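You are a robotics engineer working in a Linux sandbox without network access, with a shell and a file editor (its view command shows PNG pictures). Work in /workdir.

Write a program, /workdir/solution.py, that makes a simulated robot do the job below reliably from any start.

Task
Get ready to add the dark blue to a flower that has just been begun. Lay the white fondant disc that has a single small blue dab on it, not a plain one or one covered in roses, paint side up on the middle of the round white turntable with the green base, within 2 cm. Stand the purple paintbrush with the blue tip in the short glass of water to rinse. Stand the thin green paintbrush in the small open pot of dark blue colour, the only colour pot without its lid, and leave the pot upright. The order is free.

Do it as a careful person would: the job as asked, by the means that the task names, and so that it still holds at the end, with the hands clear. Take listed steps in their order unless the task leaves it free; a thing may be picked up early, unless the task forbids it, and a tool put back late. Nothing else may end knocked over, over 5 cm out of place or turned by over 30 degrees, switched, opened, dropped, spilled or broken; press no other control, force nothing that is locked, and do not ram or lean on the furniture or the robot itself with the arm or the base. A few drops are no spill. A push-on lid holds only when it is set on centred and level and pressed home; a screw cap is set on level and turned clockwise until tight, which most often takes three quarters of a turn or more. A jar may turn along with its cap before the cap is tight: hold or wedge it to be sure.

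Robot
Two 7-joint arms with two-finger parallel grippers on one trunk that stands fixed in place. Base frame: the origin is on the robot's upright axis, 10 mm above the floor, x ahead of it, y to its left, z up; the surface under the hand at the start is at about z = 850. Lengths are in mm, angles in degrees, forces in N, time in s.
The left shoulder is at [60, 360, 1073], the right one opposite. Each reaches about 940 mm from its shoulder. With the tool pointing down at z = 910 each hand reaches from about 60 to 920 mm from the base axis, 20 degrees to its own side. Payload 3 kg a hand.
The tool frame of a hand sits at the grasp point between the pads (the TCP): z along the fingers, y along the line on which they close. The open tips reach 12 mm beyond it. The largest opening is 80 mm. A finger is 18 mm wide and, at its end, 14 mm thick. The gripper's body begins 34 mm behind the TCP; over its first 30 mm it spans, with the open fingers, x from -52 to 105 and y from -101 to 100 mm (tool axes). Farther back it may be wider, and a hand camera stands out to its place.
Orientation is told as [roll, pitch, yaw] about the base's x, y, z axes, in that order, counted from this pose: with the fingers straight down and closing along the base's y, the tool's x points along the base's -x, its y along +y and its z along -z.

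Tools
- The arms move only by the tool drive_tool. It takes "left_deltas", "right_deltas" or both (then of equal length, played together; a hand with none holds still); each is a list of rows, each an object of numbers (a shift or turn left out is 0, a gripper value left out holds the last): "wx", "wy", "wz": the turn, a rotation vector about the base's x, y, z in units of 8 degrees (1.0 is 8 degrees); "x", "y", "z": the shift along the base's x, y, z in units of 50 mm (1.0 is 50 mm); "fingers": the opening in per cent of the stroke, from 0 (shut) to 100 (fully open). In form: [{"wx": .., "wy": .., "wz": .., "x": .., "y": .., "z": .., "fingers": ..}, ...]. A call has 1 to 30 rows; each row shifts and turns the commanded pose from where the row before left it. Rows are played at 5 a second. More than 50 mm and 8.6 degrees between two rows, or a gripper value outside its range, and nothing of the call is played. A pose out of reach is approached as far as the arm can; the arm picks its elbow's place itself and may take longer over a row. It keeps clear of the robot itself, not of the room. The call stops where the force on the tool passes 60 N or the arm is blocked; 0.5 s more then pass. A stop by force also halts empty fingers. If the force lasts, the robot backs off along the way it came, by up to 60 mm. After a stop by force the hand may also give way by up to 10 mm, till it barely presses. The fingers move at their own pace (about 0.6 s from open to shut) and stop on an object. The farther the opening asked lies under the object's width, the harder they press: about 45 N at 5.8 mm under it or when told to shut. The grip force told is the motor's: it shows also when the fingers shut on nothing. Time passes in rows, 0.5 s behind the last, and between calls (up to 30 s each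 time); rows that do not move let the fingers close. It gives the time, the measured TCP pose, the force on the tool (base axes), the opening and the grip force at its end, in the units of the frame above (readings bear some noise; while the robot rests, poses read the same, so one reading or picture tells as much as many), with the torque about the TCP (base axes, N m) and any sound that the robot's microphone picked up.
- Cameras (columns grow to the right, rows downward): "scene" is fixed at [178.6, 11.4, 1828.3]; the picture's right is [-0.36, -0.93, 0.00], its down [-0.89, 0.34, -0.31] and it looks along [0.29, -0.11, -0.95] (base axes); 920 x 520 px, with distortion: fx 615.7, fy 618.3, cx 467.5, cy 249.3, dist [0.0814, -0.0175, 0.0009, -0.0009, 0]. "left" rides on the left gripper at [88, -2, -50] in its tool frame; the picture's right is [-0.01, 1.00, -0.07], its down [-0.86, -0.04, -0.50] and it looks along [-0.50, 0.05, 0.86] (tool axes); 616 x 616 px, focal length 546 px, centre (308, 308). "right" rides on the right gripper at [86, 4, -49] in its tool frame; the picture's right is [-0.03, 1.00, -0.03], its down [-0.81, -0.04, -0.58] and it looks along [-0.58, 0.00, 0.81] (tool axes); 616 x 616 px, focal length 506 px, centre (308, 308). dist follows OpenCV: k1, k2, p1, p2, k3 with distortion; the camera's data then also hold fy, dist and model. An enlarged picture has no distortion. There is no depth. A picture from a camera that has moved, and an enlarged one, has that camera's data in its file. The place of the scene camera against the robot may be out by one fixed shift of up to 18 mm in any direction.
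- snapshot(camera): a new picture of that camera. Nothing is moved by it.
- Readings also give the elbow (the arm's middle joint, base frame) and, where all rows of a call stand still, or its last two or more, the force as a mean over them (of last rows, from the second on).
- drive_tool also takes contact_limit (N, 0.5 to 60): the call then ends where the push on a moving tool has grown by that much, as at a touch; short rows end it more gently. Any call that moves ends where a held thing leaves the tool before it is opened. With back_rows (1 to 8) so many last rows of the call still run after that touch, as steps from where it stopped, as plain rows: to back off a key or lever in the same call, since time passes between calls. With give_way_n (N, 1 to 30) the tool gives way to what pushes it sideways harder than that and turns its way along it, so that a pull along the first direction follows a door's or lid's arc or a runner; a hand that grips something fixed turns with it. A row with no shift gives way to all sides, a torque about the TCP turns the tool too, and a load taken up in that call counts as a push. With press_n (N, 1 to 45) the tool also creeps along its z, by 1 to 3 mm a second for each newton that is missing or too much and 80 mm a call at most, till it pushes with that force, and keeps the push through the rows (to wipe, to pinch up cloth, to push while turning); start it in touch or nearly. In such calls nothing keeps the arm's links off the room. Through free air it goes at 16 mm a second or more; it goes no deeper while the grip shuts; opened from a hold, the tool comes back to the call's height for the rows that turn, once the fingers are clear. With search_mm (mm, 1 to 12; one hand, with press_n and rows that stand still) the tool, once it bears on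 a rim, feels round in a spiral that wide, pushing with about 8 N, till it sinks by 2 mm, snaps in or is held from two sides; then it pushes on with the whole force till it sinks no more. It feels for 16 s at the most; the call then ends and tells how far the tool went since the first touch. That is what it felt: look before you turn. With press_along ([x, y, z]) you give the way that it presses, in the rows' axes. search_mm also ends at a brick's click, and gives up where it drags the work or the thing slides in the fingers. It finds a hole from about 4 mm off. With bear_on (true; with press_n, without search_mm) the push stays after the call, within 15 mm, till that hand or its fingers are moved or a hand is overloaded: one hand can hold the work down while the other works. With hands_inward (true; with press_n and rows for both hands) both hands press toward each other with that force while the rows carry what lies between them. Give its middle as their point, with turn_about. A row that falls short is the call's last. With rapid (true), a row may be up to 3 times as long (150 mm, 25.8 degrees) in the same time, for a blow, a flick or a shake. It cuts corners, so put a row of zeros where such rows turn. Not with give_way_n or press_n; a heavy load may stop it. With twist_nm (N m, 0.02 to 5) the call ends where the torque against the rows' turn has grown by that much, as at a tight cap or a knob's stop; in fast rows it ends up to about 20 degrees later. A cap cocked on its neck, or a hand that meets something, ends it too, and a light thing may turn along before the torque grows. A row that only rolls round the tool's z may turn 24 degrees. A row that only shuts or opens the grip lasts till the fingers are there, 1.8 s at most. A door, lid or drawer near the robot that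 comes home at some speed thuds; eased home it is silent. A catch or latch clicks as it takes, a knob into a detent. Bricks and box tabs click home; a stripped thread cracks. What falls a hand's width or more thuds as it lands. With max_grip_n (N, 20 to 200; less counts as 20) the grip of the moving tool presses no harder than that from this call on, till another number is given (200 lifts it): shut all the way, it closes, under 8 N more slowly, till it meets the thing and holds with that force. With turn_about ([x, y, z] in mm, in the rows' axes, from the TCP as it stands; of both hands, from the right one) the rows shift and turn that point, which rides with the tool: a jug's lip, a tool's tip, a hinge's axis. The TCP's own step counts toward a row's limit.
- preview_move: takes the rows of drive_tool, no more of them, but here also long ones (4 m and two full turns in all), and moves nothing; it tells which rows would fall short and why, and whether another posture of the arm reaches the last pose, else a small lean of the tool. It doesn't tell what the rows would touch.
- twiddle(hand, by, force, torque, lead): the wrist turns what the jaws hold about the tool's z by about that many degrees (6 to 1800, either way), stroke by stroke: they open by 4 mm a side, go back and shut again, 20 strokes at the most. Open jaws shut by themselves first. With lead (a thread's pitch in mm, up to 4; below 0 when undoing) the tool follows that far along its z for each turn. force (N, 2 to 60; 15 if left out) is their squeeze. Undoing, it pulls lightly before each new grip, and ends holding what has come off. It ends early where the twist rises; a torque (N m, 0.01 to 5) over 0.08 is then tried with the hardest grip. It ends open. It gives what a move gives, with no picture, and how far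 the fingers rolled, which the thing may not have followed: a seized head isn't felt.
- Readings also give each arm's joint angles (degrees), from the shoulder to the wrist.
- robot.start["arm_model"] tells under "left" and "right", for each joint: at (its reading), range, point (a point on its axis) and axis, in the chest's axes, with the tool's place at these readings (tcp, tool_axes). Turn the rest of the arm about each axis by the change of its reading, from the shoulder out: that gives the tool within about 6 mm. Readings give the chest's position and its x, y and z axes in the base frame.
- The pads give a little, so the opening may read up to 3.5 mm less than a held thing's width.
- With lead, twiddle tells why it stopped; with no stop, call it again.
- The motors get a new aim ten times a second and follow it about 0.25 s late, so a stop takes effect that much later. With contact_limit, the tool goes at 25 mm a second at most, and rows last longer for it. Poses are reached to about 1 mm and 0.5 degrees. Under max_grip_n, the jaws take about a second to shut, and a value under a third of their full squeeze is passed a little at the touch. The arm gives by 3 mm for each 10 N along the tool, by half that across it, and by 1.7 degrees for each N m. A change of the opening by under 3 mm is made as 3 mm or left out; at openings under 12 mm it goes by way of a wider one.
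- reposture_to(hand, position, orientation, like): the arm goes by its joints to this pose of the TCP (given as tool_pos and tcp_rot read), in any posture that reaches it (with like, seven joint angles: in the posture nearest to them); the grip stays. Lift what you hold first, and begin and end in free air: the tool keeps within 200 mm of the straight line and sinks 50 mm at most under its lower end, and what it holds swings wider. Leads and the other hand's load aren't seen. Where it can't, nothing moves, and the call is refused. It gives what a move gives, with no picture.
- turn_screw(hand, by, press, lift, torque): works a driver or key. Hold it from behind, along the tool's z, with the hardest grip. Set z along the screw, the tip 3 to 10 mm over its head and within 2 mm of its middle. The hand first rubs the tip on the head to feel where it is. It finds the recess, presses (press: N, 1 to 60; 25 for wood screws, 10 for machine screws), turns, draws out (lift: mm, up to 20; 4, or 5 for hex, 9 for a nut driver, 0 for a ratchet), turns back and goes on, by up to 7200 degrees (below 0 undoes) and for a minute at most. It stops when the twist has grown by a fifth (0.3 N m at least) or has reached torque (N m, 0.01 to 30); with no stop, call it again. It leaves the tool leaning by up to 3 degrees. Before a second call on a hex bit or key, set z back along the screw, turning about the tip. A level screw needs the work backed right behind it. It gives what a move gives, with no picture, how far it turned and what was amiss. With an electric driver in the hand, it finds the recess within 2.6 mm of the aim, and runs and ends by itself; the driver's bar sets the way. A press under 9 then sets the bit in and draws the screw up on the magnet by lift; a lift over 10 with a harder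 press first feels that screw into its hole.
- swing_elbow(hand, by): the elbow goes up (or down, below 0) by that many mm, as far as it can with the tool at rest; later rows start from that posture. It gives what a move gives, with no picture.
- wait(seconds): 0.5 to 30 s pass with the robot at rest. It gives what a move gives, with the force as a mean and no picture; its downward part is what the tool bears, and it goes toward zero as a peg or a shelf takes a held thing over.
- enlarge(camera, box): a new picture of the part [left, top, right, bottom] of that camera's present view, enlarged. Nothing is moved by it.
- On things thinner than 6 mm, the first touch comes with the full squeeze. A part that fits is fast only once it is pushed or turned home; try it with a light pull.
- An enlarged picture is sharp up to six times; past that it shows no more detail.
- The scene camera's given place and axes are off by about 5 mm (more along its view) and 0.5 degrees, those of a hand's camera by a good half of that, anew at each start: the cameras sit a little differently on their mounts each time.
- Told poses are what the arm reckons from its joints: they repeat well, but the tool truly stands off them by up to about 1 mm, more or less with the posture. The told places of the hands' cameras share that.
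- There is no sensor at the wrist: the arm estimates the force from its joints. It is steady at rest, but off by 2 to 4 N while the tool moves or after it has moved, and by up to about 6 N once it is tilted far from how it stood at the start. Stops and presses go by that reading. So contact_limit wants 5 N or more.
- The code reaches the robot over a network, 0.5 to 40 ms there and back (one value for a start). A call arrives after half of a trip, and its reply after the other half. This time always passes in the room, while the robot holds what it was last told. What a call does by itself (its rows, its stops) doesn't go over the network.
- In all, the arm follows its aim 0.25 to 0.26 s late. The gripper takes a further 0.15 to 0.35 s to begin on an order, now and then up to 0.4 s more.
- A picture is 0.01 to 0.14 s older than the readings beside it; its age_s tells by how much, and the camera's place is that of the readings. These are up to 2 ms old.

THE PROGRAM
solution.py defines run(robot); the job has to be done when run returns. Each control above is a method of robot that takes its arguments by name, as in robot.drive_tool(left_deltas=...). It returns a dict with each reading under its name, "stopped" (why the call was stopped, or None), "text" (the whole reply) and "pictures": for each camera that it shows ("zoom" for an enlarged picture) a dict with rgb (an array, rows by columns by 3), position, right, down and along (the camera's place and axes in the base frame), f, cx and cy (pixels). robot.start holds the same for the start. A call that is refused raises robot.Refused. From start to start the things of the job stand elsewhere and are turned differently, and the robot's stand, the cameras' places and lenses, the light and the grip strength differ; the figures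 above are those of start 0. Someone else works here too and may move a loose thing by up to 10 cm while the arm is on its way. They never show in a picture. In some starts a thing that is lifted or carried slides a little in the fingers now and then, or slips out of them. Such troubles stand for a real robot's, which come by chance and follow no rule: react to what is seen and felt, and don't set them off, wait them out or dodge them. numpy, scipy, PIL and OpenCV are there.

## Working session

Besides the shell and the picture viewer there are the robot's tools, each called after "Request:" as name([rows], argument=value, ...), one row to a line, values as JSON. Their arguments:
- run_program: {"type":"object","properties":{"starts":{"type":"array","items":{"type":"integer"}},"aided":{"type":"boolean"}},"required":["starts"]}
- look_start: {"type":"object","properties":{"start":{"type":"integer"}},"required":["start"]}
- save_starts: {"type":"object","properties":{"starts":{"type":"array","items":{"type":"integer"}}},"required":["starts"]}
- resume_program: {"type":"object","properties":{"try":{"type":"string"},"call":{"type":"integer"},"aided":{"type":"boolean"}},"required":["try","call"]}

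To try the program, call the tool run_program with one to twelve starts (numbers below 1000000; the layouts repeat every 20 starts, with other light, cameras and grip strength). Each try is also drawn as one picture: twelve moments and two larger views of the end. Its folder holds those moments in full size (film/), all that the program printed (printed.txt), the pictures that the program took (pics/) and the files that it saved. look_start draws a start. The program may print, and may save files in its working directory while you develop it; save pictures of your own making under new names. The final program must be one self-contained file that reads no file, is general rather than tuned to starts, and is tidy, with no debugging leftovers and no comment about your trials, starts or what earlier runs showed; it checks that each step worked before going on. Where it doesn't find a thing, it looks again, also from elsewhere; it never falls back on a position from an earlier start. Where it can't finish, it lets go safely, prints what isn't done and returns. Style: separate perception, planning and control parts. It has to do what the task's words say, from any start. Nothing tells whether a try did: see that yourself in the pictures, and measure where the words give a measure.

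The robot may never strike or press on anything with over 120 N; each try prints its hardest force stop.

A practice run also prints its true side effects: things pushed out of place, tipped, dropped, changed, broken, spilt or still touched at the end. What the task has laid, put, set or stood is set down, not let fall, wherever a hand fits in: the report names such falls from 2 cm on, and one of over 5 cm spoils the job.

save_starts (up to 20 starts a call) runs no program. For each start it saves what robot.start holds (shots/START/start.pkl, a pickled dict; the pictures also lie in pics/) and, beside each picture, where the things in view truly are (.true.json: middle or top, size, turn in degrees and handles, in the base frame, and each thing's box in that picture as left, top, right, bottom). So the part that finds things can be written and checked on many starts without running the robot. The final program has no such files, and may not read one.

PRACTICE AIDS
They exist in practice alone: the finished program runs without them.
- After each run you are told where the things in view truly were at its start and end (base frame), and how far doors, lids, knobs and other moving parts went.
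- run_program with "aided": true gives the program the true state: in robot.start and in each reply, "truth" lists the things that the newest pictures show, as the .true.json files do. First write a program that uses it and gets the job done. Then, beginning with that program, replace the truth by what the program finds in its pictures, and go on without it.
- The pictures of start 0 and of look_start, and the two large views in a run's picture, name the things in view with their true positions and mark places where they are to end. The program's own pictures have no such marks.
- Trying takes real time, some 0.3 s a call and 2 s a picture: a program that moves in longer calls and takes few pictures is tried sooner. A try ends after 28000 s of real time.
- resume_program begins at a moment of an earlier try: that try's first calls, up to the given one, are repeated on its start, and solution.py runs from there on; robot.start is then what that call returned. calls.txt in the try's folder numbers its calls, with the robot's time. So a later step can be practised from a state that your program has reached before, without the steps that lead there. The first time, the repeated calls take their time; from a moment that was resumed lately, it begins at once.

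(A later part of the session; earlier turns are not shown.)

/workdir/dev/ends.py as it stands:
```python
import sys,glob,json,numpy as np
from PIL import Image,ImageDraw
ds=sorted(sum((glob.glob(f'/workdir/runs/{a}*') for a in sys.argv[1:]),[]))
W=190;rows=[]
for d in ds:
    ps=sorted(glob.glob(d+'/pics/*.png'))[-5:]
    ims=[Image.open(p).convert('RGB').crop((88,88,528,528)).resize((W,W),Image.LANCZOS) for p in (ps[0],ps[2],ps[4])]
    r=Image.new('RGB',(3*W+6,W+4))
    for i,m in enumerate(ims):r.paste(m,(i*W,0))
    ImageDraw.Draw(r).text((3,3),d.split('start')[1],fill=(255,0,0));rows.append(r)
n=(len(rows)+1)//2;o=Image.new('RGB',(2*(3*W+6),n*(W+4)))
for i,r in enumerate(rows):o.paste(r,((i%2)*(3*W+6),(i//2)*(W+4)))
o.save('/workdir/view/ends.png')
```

Request:
run_program(starts=[130,131,132,133,134,135,136,137,138,139])

```text
start 130: the program ran to its end; ended at 237 s after 132 calls; force stops 0; side effects: none; picture: runs/042_start130/film.png
truly, at the start (base frame, mm): part-painted topper middle [454.0, -67.0, 855.0], turned 155.0 degrees; turntable top top [467.0, -324.0, 903.0], turned -93.0 degrees; purple paintbrush middle [667.0, -133.0, 857.0], turned -60.0 degrees; water glass middle [685.0, -283.0, 893.0], turned 12.0 degrees; green liner brush middle [493.0, 201.0, 857.0], turned -93.0 degrees; gel colour pot middle [367.0, -164.0, 871.0], turned 90.0 degrees; turntable plate middle [467.0, -324.0, 897.0], turned to -0.0 degrees (shut 0.0, open 360.0); orange wash brush middle [628.0, -434.0, 857.0], turned 176.0 degrees; pink dusting brush middle [631.0, -480.0, 857.0], turned 172.0 degrees
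truly, at the end (base frame, mm): part-painted topper middle [466.0, -323.0, 905.0], turned 153.0 degrees; turntable top top [467.0, -324.0, 903.0], turned -93.0 degrees; purple paintbrush middle [700.0, -272.0, 922.0], turned -138.0 degrees; water glass middle [685.0, -283.0, 893.0], turned 12.0 degrees; green liner brush middle [352.0, -186.0, 917.0], turned 73.0 degrees; gel colour pot middle [368.0, -163.0, 871.0], turned 91.0 degrees; turntable plate middle [467.0, -324.0, 897.0], turned to 0.0 degrees (shut 0.0, open 360.0); icing turntable middle [467.0, -324.0, 872.0], turned -93.0 degrees
truly, parts that move: turntable plate turns from 0 (shut) to 360 (open) degrees: -0 at the start, -0 to -0 on the way, 0 at the end
Done: dabbed disc to turntable
Done: purple brush to water glass
Done: green brush to open colour pot

start 131: the program ran to its end; ended at 243 s after 131 calls; force stops 0; side effects: none; picture: runs/042_start131/film.png
truly, at the start (base frame, mm): part-painted topper middle [632.0, -49.0, 853.0], turned -100.0 degrees; turntable top top [454.0, -349.0, 901.0], turned -93.0 degrees; purple paintbrush middle [655.0, -158.0, 855.0], turned -60.0 degrees; water glass middle [491.0, 36.0, 891.0], turned 151.0 degrees; green liner brush middle [481.0, 176.0, 855.0], turned -93.0 degrees; gel colour pot middle [570.0, -152.0, 869.0], turned 122.0 degrees; turntable plate middle [454.0, -349.0, 896.0], turned to 0.0 degrees (shut 0.0, open 360.0); fondant lump middle [640.0, 282.0, 862.0]; cocktail stick middle [754.0, 219.0, 856.0], turned 15.0 degrees; paint palette middle [741.0, 49.0, 858.0], turned -86.0 degrees; cocktail stick middle [768.0, 223.0, 856.0], turned 15.0 degrees; fondant rolling pin middle [686.0,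 377.0, 863.0], turned 90.0 degrees; stick dish middle [775.0, 225.0, 855.0], turned -75.0 degrees; cocktail stick middle [782.0, 226.0, 856.0], turned 14.0 degrees; orange wash brush middle [615.0, -459.0, 855.0], turned 176.0 degrees; cocktail stick middle [798.0, 231.0, 856.0], turned 16.0 degrees
truly, at the end (base frame, mm): part-painted topper middle [454.0, -348.0, 903.0], turned -100.0 degrees; turntable top top [454.0, -349.0, 901.0], turned -93.0 degrees; purple paintbrush middle [509.0, 29.0, 921.0], turned 164.0 degrees; water glass middle [491.0, 36.0, 891.0], turned 151.0 degrees; green liner brush middle [551.0, -171.0, 915.0], turned 32.0 degrees; gel colour pot middle [571.0, -151.0, 869.0], turned 121.0 degrees; turntable plate middle [454.0, -349.0, 896.0], turned to 0.0 degrees (shut 0.0, open 360.0); icing turntable middle [454.0, -349.0, 870.0], turned -93.0 degrees
truly, parts that move: turntable plate turns from 0 (shut) to 360 (open) degrees: 0 at the start, 0 to 0 on the way, 0 at the end
Done: dabbed disc to turntable
Done: purple brush to water glass
Done: green brush to open colour pot

start 132: the program ran to its end; ended at 224 s after 128 calls; force stops 0; side effects: none; picture: runs/042_start132/film.png
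truly, at the start (base frame, mm): part-painted topper middle [451.0, -14.0, 867.0], turned -115.0 degrees; turntable top top [483.0, -263.0, 915.0], turned -85.0 degrees; purple paintbrush middle [655.0, -45.0, 869.0], turned -52.0 degrees; water glass middle [424.0, -141.0, 905.0], turned -101.0 degrees; green liner brush middle [436.0, 261.0, 869.0], turned -85.0 degrees; gel colour pot middle [439.0, 88.0, 883.0], turned 152.0 degrees; turntable plate middle [483.0, -263.0, 910.0], turned to -0.0 degrees (shut 0.0, open 360.0); paint palette middle [705.0, 162.0, 872.0], turned -105.0 degrees; orange wash brush middle [658.0, -349.0, 869.0], turned -176.0 degrees; fondant lump middle [579.0, 389.0, 876.0]; cocktail stick middle [721.0, 316.0, 870.0], turned 4.0 degrees; cocktail stick middle [734.0, 317.0, 870.0], turned 4.0 degrees; pink dusting brush middle [668.0, -394.0, 869.0], turned -180.0 degrees; stick dish middle [741.0, 318.0, 870.0], turned -86.0 degrees; cocktail stick middle [747.0, 318.0, 870.0], turned 3.0 degrees; cocktail stick middle [762.0, 319.0, 870.0], turned 5.0 degrees
truly, at the end (base frame, mm): part-painted topper middle [484.0, -263.0, 917.0], turned -115.0 degrees; turntable top top [483.0, -263.0, 915.0], turned -85.0 degrees; purple paintbrush middle [441.0, -148.0, 934.0], turned 163.0 degrees; water glass middle [424.0, -141.0, 905.0], turned -101.0 degrees; green liner brush middle [421.0, 72.0, 929.0], turned 39.0 degrees; gel colour pot middle [442.0, 90.0, 883.0], turned 150.0 degrees; turntable plate middle [483.0, -263.0, 910.0], turned to 0.1 degrees (shut 0.0, open 360.0); icing turntable middle [483.0, -263.0, 884.0], turned -85.0 degrees
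truly, parts that move: turntable plate turns from 0 (shut) to 360 (open) degrees: -0 at the start, -0 to 0.1 on the way, 0.1 at the end
Done: dabbed disc to turntable
Done: purple brush to water glass
Done: green brush to open colour pot

start 133: the program ran to its end; ended at 238 s after 139 calls; force stops 0; side effects: none; picture: runs/042_start133/film.png
truly, at the start (base frame, mm): part-painted topper middle [604.0, -71.0, 856.0], turned 154.0 degrees; turntable top top [538.0, -232.0, 904.0], turned -89.0 degrees; purple paintbrush middle [725.0, -27.0, 858.0], turned -56.0 degrees; water glass middle [394.0, -68.0, 894.0], turned -72.0 degrees; green liner brush middle [528.0, 294.0, 858.0], turned -89.0 degrees; gel colour pot middle [403.0, 27.0, 872.0], turned -143.0 degrees; turntable plate middle [538.0, -232.0, 899.0], turned to 0.0 degrees (shut 0.0, open 360.0); fondant lump middle [679.0, 411.0, 865.0]; paint palette middle [786.0, 169.0, 861.0], turned -78.0 degrees; cocktail stick middle [849.0, 331.0, 859.0], turned 13.0 degrees; cocktail stick middle [863.0, 334.0, 859.0], turned 14.0 degrees; stick dish middle [869.0, 335.0, 858.0], turned -77.0 degrees; orange wash brush middle [706.0, -330.0, 858.0], turned -180.0 degrees; fondant rolling pin middle [718.0, 508.0, 866.0], turned 94.0 degrees; cocktail stick middle [875.0, 337.0, 859.0], turned 13.0 degrees; cocktail stick middle [889.0, 340.0, 859.0], turned 15.0 degrees
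truly, at the end (base frame, mm): part-painted topper middle [539.0, -233.0, 906.0], turned 154.0 degrees; turntable top top [538.0, -232.0, 904.0], turned -89.0 degrees; purple paintbrush middle [411.0, -75.0, 923.0], turned 151.0 degrees; water glass middle [394.0, -68.0, 894.0], turned -72.0 degrees; green liner brush middle [382.0, 42.0, 918.0], turned -44.0 degrees; gel colour pot middle [404.0, 25.0, 872.0], turned -145.0 degrees; turntable plate middle [538.0, -232.0, 899.0], turned to 0.2 degrees (shut 0.0, open 360.0)
truly, parts that move: turntable plate turns from 0 (shut) to 360 (open) degrees: 0 at the start, 0 to 0.2 on the way, 0.2 at the end
dabbed disc: the dabbed disc is not under the hand
Done: dabbed disc to turntable
Done: purple brush to water glass
Done: green brush to open colour pot

start 134: the program ran to its end; ended at 279 s after 162 calls; force stops 0; side effects: none; picture: runs/042_start134/film.png
truly, at the start (base frame, mm): part-painted topper middle [582.0, 38.0, 859.0], turned -112.0 degrees; turntable top top [497.0, -310.0, 907.0], turned -92.0 degrees; purple paintbrush middle [696.0, -116.0, 861.0], turned -59.0 degrees; water glass middle [571.0, -116.0, 897.0], turned 25.0 degrees; green liner brush middle [519.0, 216.0, 861.0], turned -92.0 degrees; gel colour pot middle [410.0, -182.0, 875.0], turned 68.0 degrees; turntable plate middle [497.0, -310.0, 901.0], turned to -0.0 degrees (shut 0.0, open 360.0); fondant lump middle [677.0, 324.0, 868.0]; orange wash brush middle [659.0, -418.0, 861.0], turned 177.0 degrees; paint palette middle [786.0, 94.0, 864.0], turned -93.0 degrees; pink dusting brush middle [663.0, -464.0, 861.0], turned 173.0 degrees; cocktail stick middle [786.0, 287.0, 862.0],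 turned -61.0 degrees; cocktail stick middle [793.0, 274.0, 862.0], turned -60.0 degrees; cocktail stick middle [800.0, 261.0, 862.0], turned -62.0 degrees; stick dish middle [797.0, 268.0, 861.0], turned -151.0 degrees; cocktail stick middle [808.0, 247.0, 862.0], turned -60.0 degrees
truly, at the end (base frame, mm): part-painted topper middle [498.0, -311.0, 909.0], turned -124.0 degrees; turntable top top [497.0, -310.0, 907.0], turned -92.0 degrees; purple paintbrush middle [584.0, -129.0, 926.0], turned 141.0 degrees; water glass middle [571.0, -116.0, 897.0], turned 25.0 degrees; green liner brush middle [398.0, -206.0, 921.0], turned 47.0 degrees; gel colour pot middle [411.0, -181.0, 875.0], turned 67.0 degrees; turntable plate middle [497.0, -310.0, 901.0], turned to 0.4 degrees (shut 0.0, open 360.0); icing turntable middle [497.0, -310.0, 876.0], turned -92.0 degrees
truly, parts that move: turntable plate turns from 0 (shut) to 360 (open) degrees: -0 at the start, -0 to 0.4 on the way, 0.4 at the end
dabbed disc: the dabbed disc is not under the hand
dabbed disc: stopped in row 8 (right hand): the held thing left the tool; the commanded pose is now the measured one
Done: dabbed disc to turntable
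Done: purple brush to water glass
Done: green brush to open colour pot

start 135: the program ran to its end; ended at 242 s after 134 calls; force stops 0; side effects: none; picture: runs/042_start135/film.png
truly, at the start (base frame, mm): part-painted topper middle [582.0, 219.0, 854.0], turned 78.0 degrees; turntable top top [539.0, -230.0, 902.0], turned -86.0 degrees; purple paintbrush middle [715.0, -16.0, 855.0], turned -53.0 degrees; water glass middle [426.0, 110.0, 892.0], turned -121.0 degrees; green liner brush middle [501.0, 294.0, 855.0], turned -86.0 degrees; gel colour pot middle [462.0, 15.0, 870.0], turned 123.0 degrees; turntable plate middle [539.0, -230.0, 896.0], turned to -0.0 degrees (shut 0.0, open 360.0); fondant lump middle [647.0, 420.0, 863.0]; orange wash brush middle [713.0, -319.0, 855.0], turned -177.0 degrees; paint palette middle [779.0, 207.0, 859.0], turned -115.0 degrees; fondant rolling pin middle [681.0, 519.0, 863.0], turned 97.0 degrees; gold dust pan middle [794.0, -176.0, 858.0], turned -86.0 degrees
truly, at the end (base frame, mm): part-painted topper middle [540.0, -230.0, 904.0], turned 78.0 degrees; turntable top top [539.0, -230.0, 902.0], turned -86.0 degrees; purple paintbrush middle [417.0, 126.0, 921.0], turned -56.0 degrees; water glass middle [426.0, 110.0, 892.0], turned -121.0 degrees; green liner brush middle [447.0, -6.0, 916.0], turned 72.0 degrees; gel colour pot middle [463.0, 16.0, 870.0], turned 125.0 degrees; turntable plate middle [539.0, -230.0, 896.0], turned to 0.3 degrees (shut 0.0, open 360.0)
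truly, parts that move: turntable plate turns from 0 (shut) to 360 (open) degrees: -0 at the start, -0 to 0.3 on the way, 0.3 at the end
Done: dabbed disc to turntable
Done: purple brush to water glass
Done: green brush to open colour pot

start 136: the program ran to its end; ended at 228 s after 127 calls; force stops 0; side effects: none; picture: runs/042_start136/film.png
truly, at the start (base frame, mm): part-painted topper middle [623.0, 94.0, 869.0], turned -36.0 degrees; turntable top top [554.0, -265.0, 916.0], turned -86.0 degrees; purple paintbrush middle [731.0, -51.0, 870.0], turned -53.0 degrees; water glass middle [496.0, 125.0, 906.0], turned 78.0 degrees; green liner brush middle [519.0, 260.0, 870.0], turned -86.0 degrees; gel colour pot middle [416.0, -126.0, 884.0], turned 63.0 degrees; turntable plate middle [554.0, -265.0, 911.0], turned to -0.0 degrees (shut 0.0, open 360.0); orange wash brush middle [726.0, -355.0, 870.0], turned -177.0 degrees; fondant lump middle [664.0, 385.0, 877.0]
truly, at the end (base frame, mm): part-painted topper middle [554.0, -264.0, 919.0], turned -36.0 degrees; turntable top top [554.0, -265.0, 916.0], turned -86.0 degrees; purple paintbrush middle [514.0, 125.0, 936.0], turned 176.0 degrees; water glass middle [496.0, 125.0, 906.0], turned 78.0 degrees; green liner brush middle [403.0, -150.0, 931.0], turned 59.0 degrees; gel colour pot middle [417.0, -126.0, 884.0], turned 61.0 degrees; turntable plate middle [554.0, -265.0, 911.0], turned to -0.2 degrees (shut 0.0, open 360.0); icing turntable middle [554.0, -265.0, 885.0], turned -86.0 degrees
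truly, parts that move: turntable plate turns from 0 (shut) to 360 (open) degrees: -0 at the start, -0.2 to -0 on the way, -0.2 at the end
Done: dabbed disc to turntable
Done: purple brush to water glass
Done: green brush to open colour pot

start 137: the program ran to its end; ended at 279 s after 149 calls; force stops 0; side effects: none; picture: runs/042_start137/film.png
truly, at the start (base frame, mm): part-painted topper middle [551.0, 231.0, 853.0], turned -173.0 degrees; turntable top top [534.0, -208.0, 901.0], turned -84.0 degrees; purple paintbrush middle [705.0, 12.0, 855.0], turned -51.0 degrees; water glass middle [706.0, -124.0, 891.0], turned -5.0 degrees; green liner brush middle [483.0, 316.0, 855.0], turned -84.0 degrees; gel colour pot middle [328.0, 190.0, 869.0], turned 48.0 degrees; fondant lump middle [625.0, 445.0, 862.0]; cocktail stick middle [716.0, 380.0, 856.0], turned 4.0 degrees; cocktail stick middle [731.0, 381.0, 856.0], turned 5.0 degrees; turntable plate middle [534.0, -208.0, 895.0], turned to -0.0 degrees (shut 0.0, open 360.0); stick dish middle [738.0, 381.0, 855.0], turned -86.0 degrees; cocktail stick middle [745.0, 382.0, 856.0], turned 3.0 degrees; cocktail stick middle [760.0, 383.0, 856.0], turned 5.0 degrees; paint palette middle [758.0, 211.0, 858.0], turned -90.0 degrees; icing turntable middle [534.0, -208.0, 870.0], turned -84.0 degrees; orange wash brush middle [710.0, -292.0, 855.0], turned -175.0 degrees
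truly, at the end (base frame, mm): part-painted topper middle [537.0, -210.0, 903.0], turned -173.0 degrees; turntable top top [534.0, -208.0, 901.0], turned -84.0 degrees; purple paintbrush middle [720.0, -137.0, 921.0], turned 136.0 degrees; water glass middle [706.0, -124.0, 891.0], turned -5.0 degrees; green liner brush middle [305.0, 200.0, 915.0], turned -17.0 degrees; gel colour pot middle [331.0, 190.0, 869.0], turned 50.0 degrees; turntable plate middle [534.0, -208.0, 895.0], turned to 0.1 degrees (shut 0.0, open 360.0)
truly, parts that move: turntable plate turns from 0 (shut) to 360 (open) degrees: -0 at the start, -0 to 0.1 on the way, 0.1 at the end
Done: dabbed disc to turntable
Done: purple brush to water glass
Done: green brush to open colour pot

start 138: the program ran to its end; ended at 236 s after 130 calls; force stops 0; side effects: none; picture: runs/042_start138/film.png
truly, at the start (base frame, mm): part-painted topper middle [549.0, 3.0, 871.0], turned -178.0 degrees; turntable top top [461.0, -290.0, 918.0], turned -94.0 degrees; purple paintbrush middle [665.0, -102.0, 872.0], turned -60.0 degrees; water glass middle [644.0, -293.0, 908.0], turned -118.0 degrees; green liner brush middle [496.0, 234.0, 872.0], turned -94.0 degrees; gel colour pot middle [347.0, -182.0, 886.0], turned 161.0 degrees; turntable plate middle [461.0, -290.0, 913.0], turned to -0.0 degrees (shut 0.0, open 360.0); orange wash brush middle [621.0, -403.0, 872.0], turned 175.0 degrees; pink dusting brush middle [623.0, -448.0, 872.0], turned 171.0 degrees; paint palette middle [754.0, 101.0, 876.0], turned -61.0 degrees; plain topper middle [703.0, -63.0, 871.0], turned -83.0 degrees; cupcake middle [564.0, -633.0, 899.0]; gold dust pan middle [774.0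, -286.0, 875.0], turned -112.0 degrees; cupcake middle [659.0, -636.0, 899.0]; fondant lump middle [657.0, 339.0, 879.0]; red lid middle [852.0, -309.0, 902.0], turned -104.0 degrees
truly, at the end (base frame, mm): part-painted topper middle [463.0, -290.0, 921.0], turned -178.0 degrees; turntable top top [461.0, -290.0, 918.0], turned -94.0 degrees; purple paintbrush middle [653.0, -276.0, 938.0], turned -127.0 degrees; water glass middle [644.0, -292.0, 908.0], turned -118.0 degrees; green liner brush middle [331.0, -203.0, 932.0], turned 64.0 degrees; gel colour pot middle [348.0, -180.0, 886.0], turned 162.0 degrees; turntable plate middle [461.0, -290.0, 913.0], turned to -0.3 degrees (shut 0.0, open 360.0); icing turntable middle [461.0, -290.0, 887.0], turned -94.0 degrees
truly, parts that move: turntable plate turns from 0 (shut) to 360 (open) degrees: -0 at the start, -0.4 to -0 on the way, -0.3 at the end
Done: dabbed disc to turntable
Done: purple brush to water glass
Done: green brush to open colour pot

start 139: the program ran to its end; ended at 244 s after 140 calls; force stops 0; side effects: none; picture: runs/042_start139/film.png
truly, at the start (base frame, mm): part-painted topper middle [568.0, -171.0, 854.0], turned 113.0 degrees; turntable top top [494.0, -333.0, 901.0], turned -93.0 degrees; purple paintbrush middle [696.0, -143.0, 855.0], turned -60.0 degrees; water glass middle [685.0, -386.0, 891.0], turned -80.0 degrees; green liner brush middle [524.0, 192.0, 855.0], turned -93.0 degrees; gel colour pot middle [562.0, 6.0, 869.0], turned 158.0 degrees; turntable plate middle [494.0, -333.0, 896.0], turned to -0.0 degrees (shut 0.0, open 360.0); orange wash brush middle [655.0, -444.0, 855.0], turned 176.0 degrees; pink dusting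 brush middle [658.0, -489.0, 855.0], turned 172.0 degrees; paint palette middle [791.0, 68.0, 859.0], turned -49.0 degrees; fondant lump middle [683.0, 298.0, 863.0]; plain topper middle [741.0, -107.0, 854.0], turned -153.0 degrees; cocktail stick middle [798.0, 213.0, 857.0], turned -57.0 degrees; cocktail stick middle [790.0, 225.0, 857.0], turned -59.0 degrees
truly, at the end (base frame, mm): part-painted topper middle [494.0, -331.0, 904.0], turned 111.0 degrees; turntable top top [494.0, -333.0, 901.0], turned -93.0 degrees; purple paintbrush middle [694.0, -402.0, 921.0], turned 116.0 degrees; water glass middle [685.0, -386.0, 891.0], turned -80.0 degrees; green liner brush middle [559.0, -21.0, 915.0], turned 67.0 degrees; gel colour pot middle [563.0, 7.0, 869.0], turned 156.0 degrees; turntable plate middle [494.0, -333.0, 896.0], turned to 0.0 degrees (shut 0.0, open 360.0); icing turntable middle [494.0, -333.0, 870.0], turned -93.0 degrees
truly, parts that move: turntable plate turns from 0 (shut) to 360 (open) degrees: -0 at the start, -0 to -0 on the way, 0 at the end
dabbed disc: the dabbed disc is not under the hand
Done: dabbed disc to turntable
Done: purple brush to water glass
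Done: green brush to open colour pot
```

```bash
cd /workdir/dev && python ends.py 042; cat tr.py | head -40; ls ../runs/042_start133 ../runs/042_start133/pics | head -80
```

```text
from cal import *
run,a,b=sys.argv[1],int(sys.argv[2]),int(sys.argv[3]); names=sys.argv[4:] or ['green liner brush','gel colour pot']
L=log(run)
for i in range(a,min(b+1,len(L))):
    n,k,r=L[i]
    h='left' if 'left_deltas' in k else 'right' if 'right_deltas' in k else None
    s=f'{i} {n[:5]} '
    if h: s+=f"{h[0]} t{r['clock']} p{r[h+'_tool_pos']} F{r[h+'_contact_force']} w{r[h+'_gripper_width']} g{r[h+'_finger_force']} {'STOP' if r['stopped'] else ''}"
    for nm in names:
        t=truth(r,nm) if r.get('truth') else None
        if t: s+=f" | {nm[:5]} {t['centre']} {t.get('foot_top_z')} y{t.get('yaw')} t{t.get('tilt')}"
    print(s)
../runs/042_start133:
calls.txt
film
film.png
pics
printed.txt
solution.py

../runs/042_start133/pics:
000_left.json
000_left.png
000_right.json
000_right.png
000_scene.json
000_scene.png
005_left.json
005_left.png
008_left.json
008_left.png
010_left.json
010_left.png
013_left.json
013_left.png
017_right.json
017_right.png
019_right.json
019_right.png
022_right.json
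022_right.png
024_right.json
024_right.png
027_scene.json
027_scene.png
030_right.json
030_right.png
034_right.json
034_right.png
036_right.json
036_right.png
041_right.json
041_right.png
043_right.json
043_right.png
047_right.json
047_right.png
050_right.json
050_right.png
055_right.json
055_right.png
061_right.json
061_right.png
063_right.json
063_right.png
072_right.json
072_right.png
074_right.json
074_right.png
078_right.json
078_right.png
081_right.json
081_right.png
085_right.json
085_right.png
089_right.json
089_right.png
092_right.json
092_right.png
093_right.json
093_right.png
096_right.json
096_right.png
098_right.json
098_right.png
099_right.json
099_right.png
102_right.json
102_right.png
103_right.json
103_right.png
105_right.json
```

View /workdir/view/ends.png

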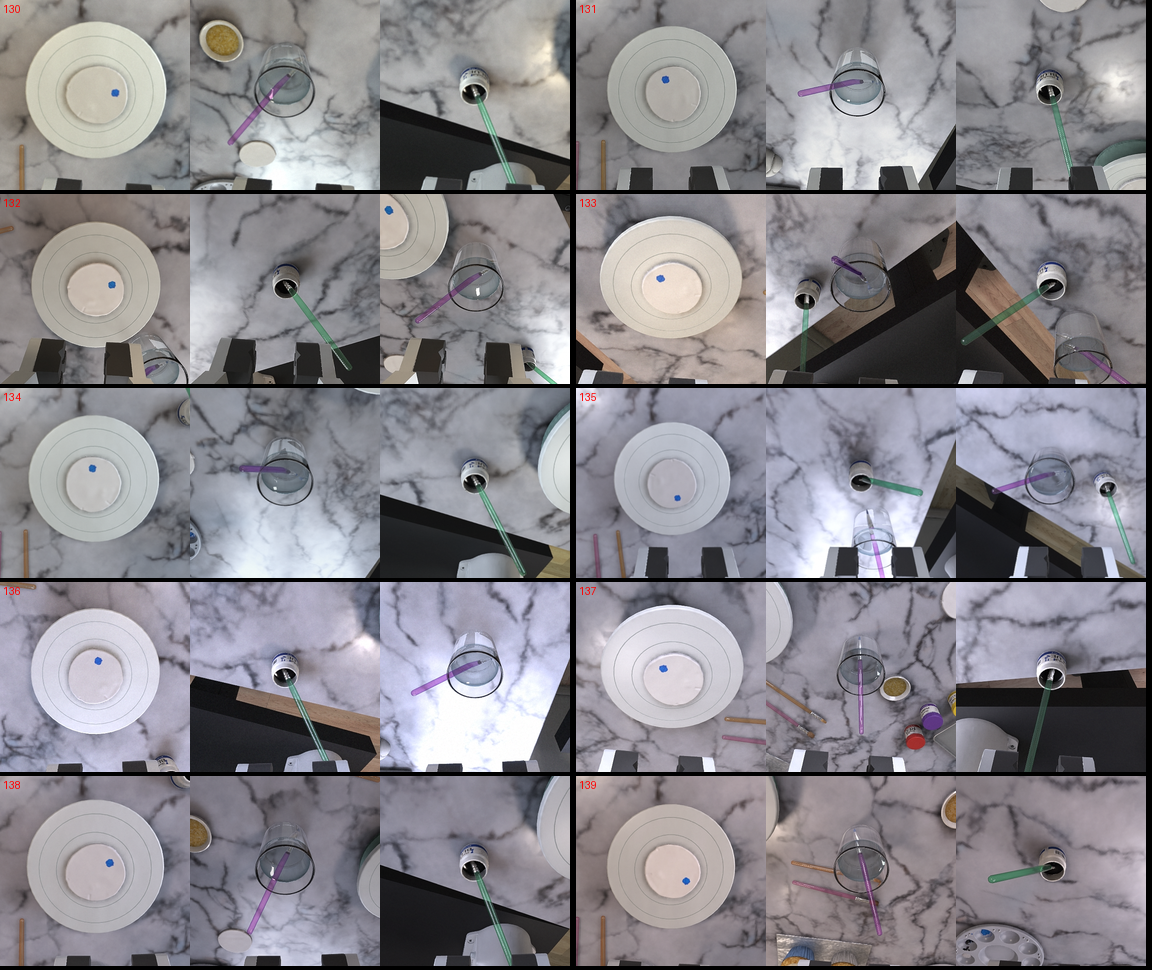

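```bash
cd /workdir && python - <<'E'
import glob,cv2,numpy as np,os
rows=[]
for s in (133,134,139):
    fs=sorted(glob.glob(f'runs/042_start{s}/pics/*.png'))
    i=[k for k,f in enumerate(fs) if 'scene' in f][1]
    ims=[]
    for f in fs[i+1:i+7]:
        im=cv2.resize(cv2.imread(f),(300,300)); cv2.putText(im,f'{s} '+os.path.basename(f),(4,16),0,0.5,(0,0,255),1); ims.append(im)
    rows.append(np.hstack(ims))
cv2.imwrite('view/nuh.png',np.vstack(rows))
E
sed -n 28,75p runs/042_start134/calls.txt | cut -c1-170
```

```text
28 68.1 s drive_tool
29 70.9 s drive_tool
30 70.9 s snapshot
31 72.6 s drive_tool
32 72.7 s snapshot
33 74.3 s drive_tool
34 78.8 s drive_tool
35 78.8 s snapshot
36 81.5 s drive_tool
37 81.5 s snapshot
38 83.7 s drive_tool
39 86.5 s drive_tool
40 87.3 s drive_tool
41 87.3 s snapshot
42 88.4 s drive_tool
43 89.1 s drive_tool
44 90.3 s drive_tool
45 91.0 s drive_tool
46 92.8 s drive_tool
47 95.3 s drive_tool
48 96.5 s drive_tool
49 97.2 s drive_tool
50 98.7 s drive_tool
51 101.7 s drive_tool
52 101.7 s snapshot
53 103.2 s drive_tool
54 103.2 s snapshot
55 105.2 s drive_tool
56 111.7 s drive_tool
57 111.7 s snapshot
58 114.4 s drive_tool
59 114.5 s snapshot
60 116.6 s drive_tool
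61 119.3 s drive_tool
62 120.1 s drive_tool
63 120.1 s snapshot
64 121.4 s drive_tool
65 122.1 s drive_tool
66 123.8 s drive_tool
67 129.4 s drive_tool
68 129.4 s snapshot
69 131.0 s drive_tool
70 131.0 s snapshot
71 133.1 s drive_tool
72 136.0 s drive_tool
73 136.8 s drive_tool
74 138.1 s drive_tool
75 140.4 s drive_tool
```

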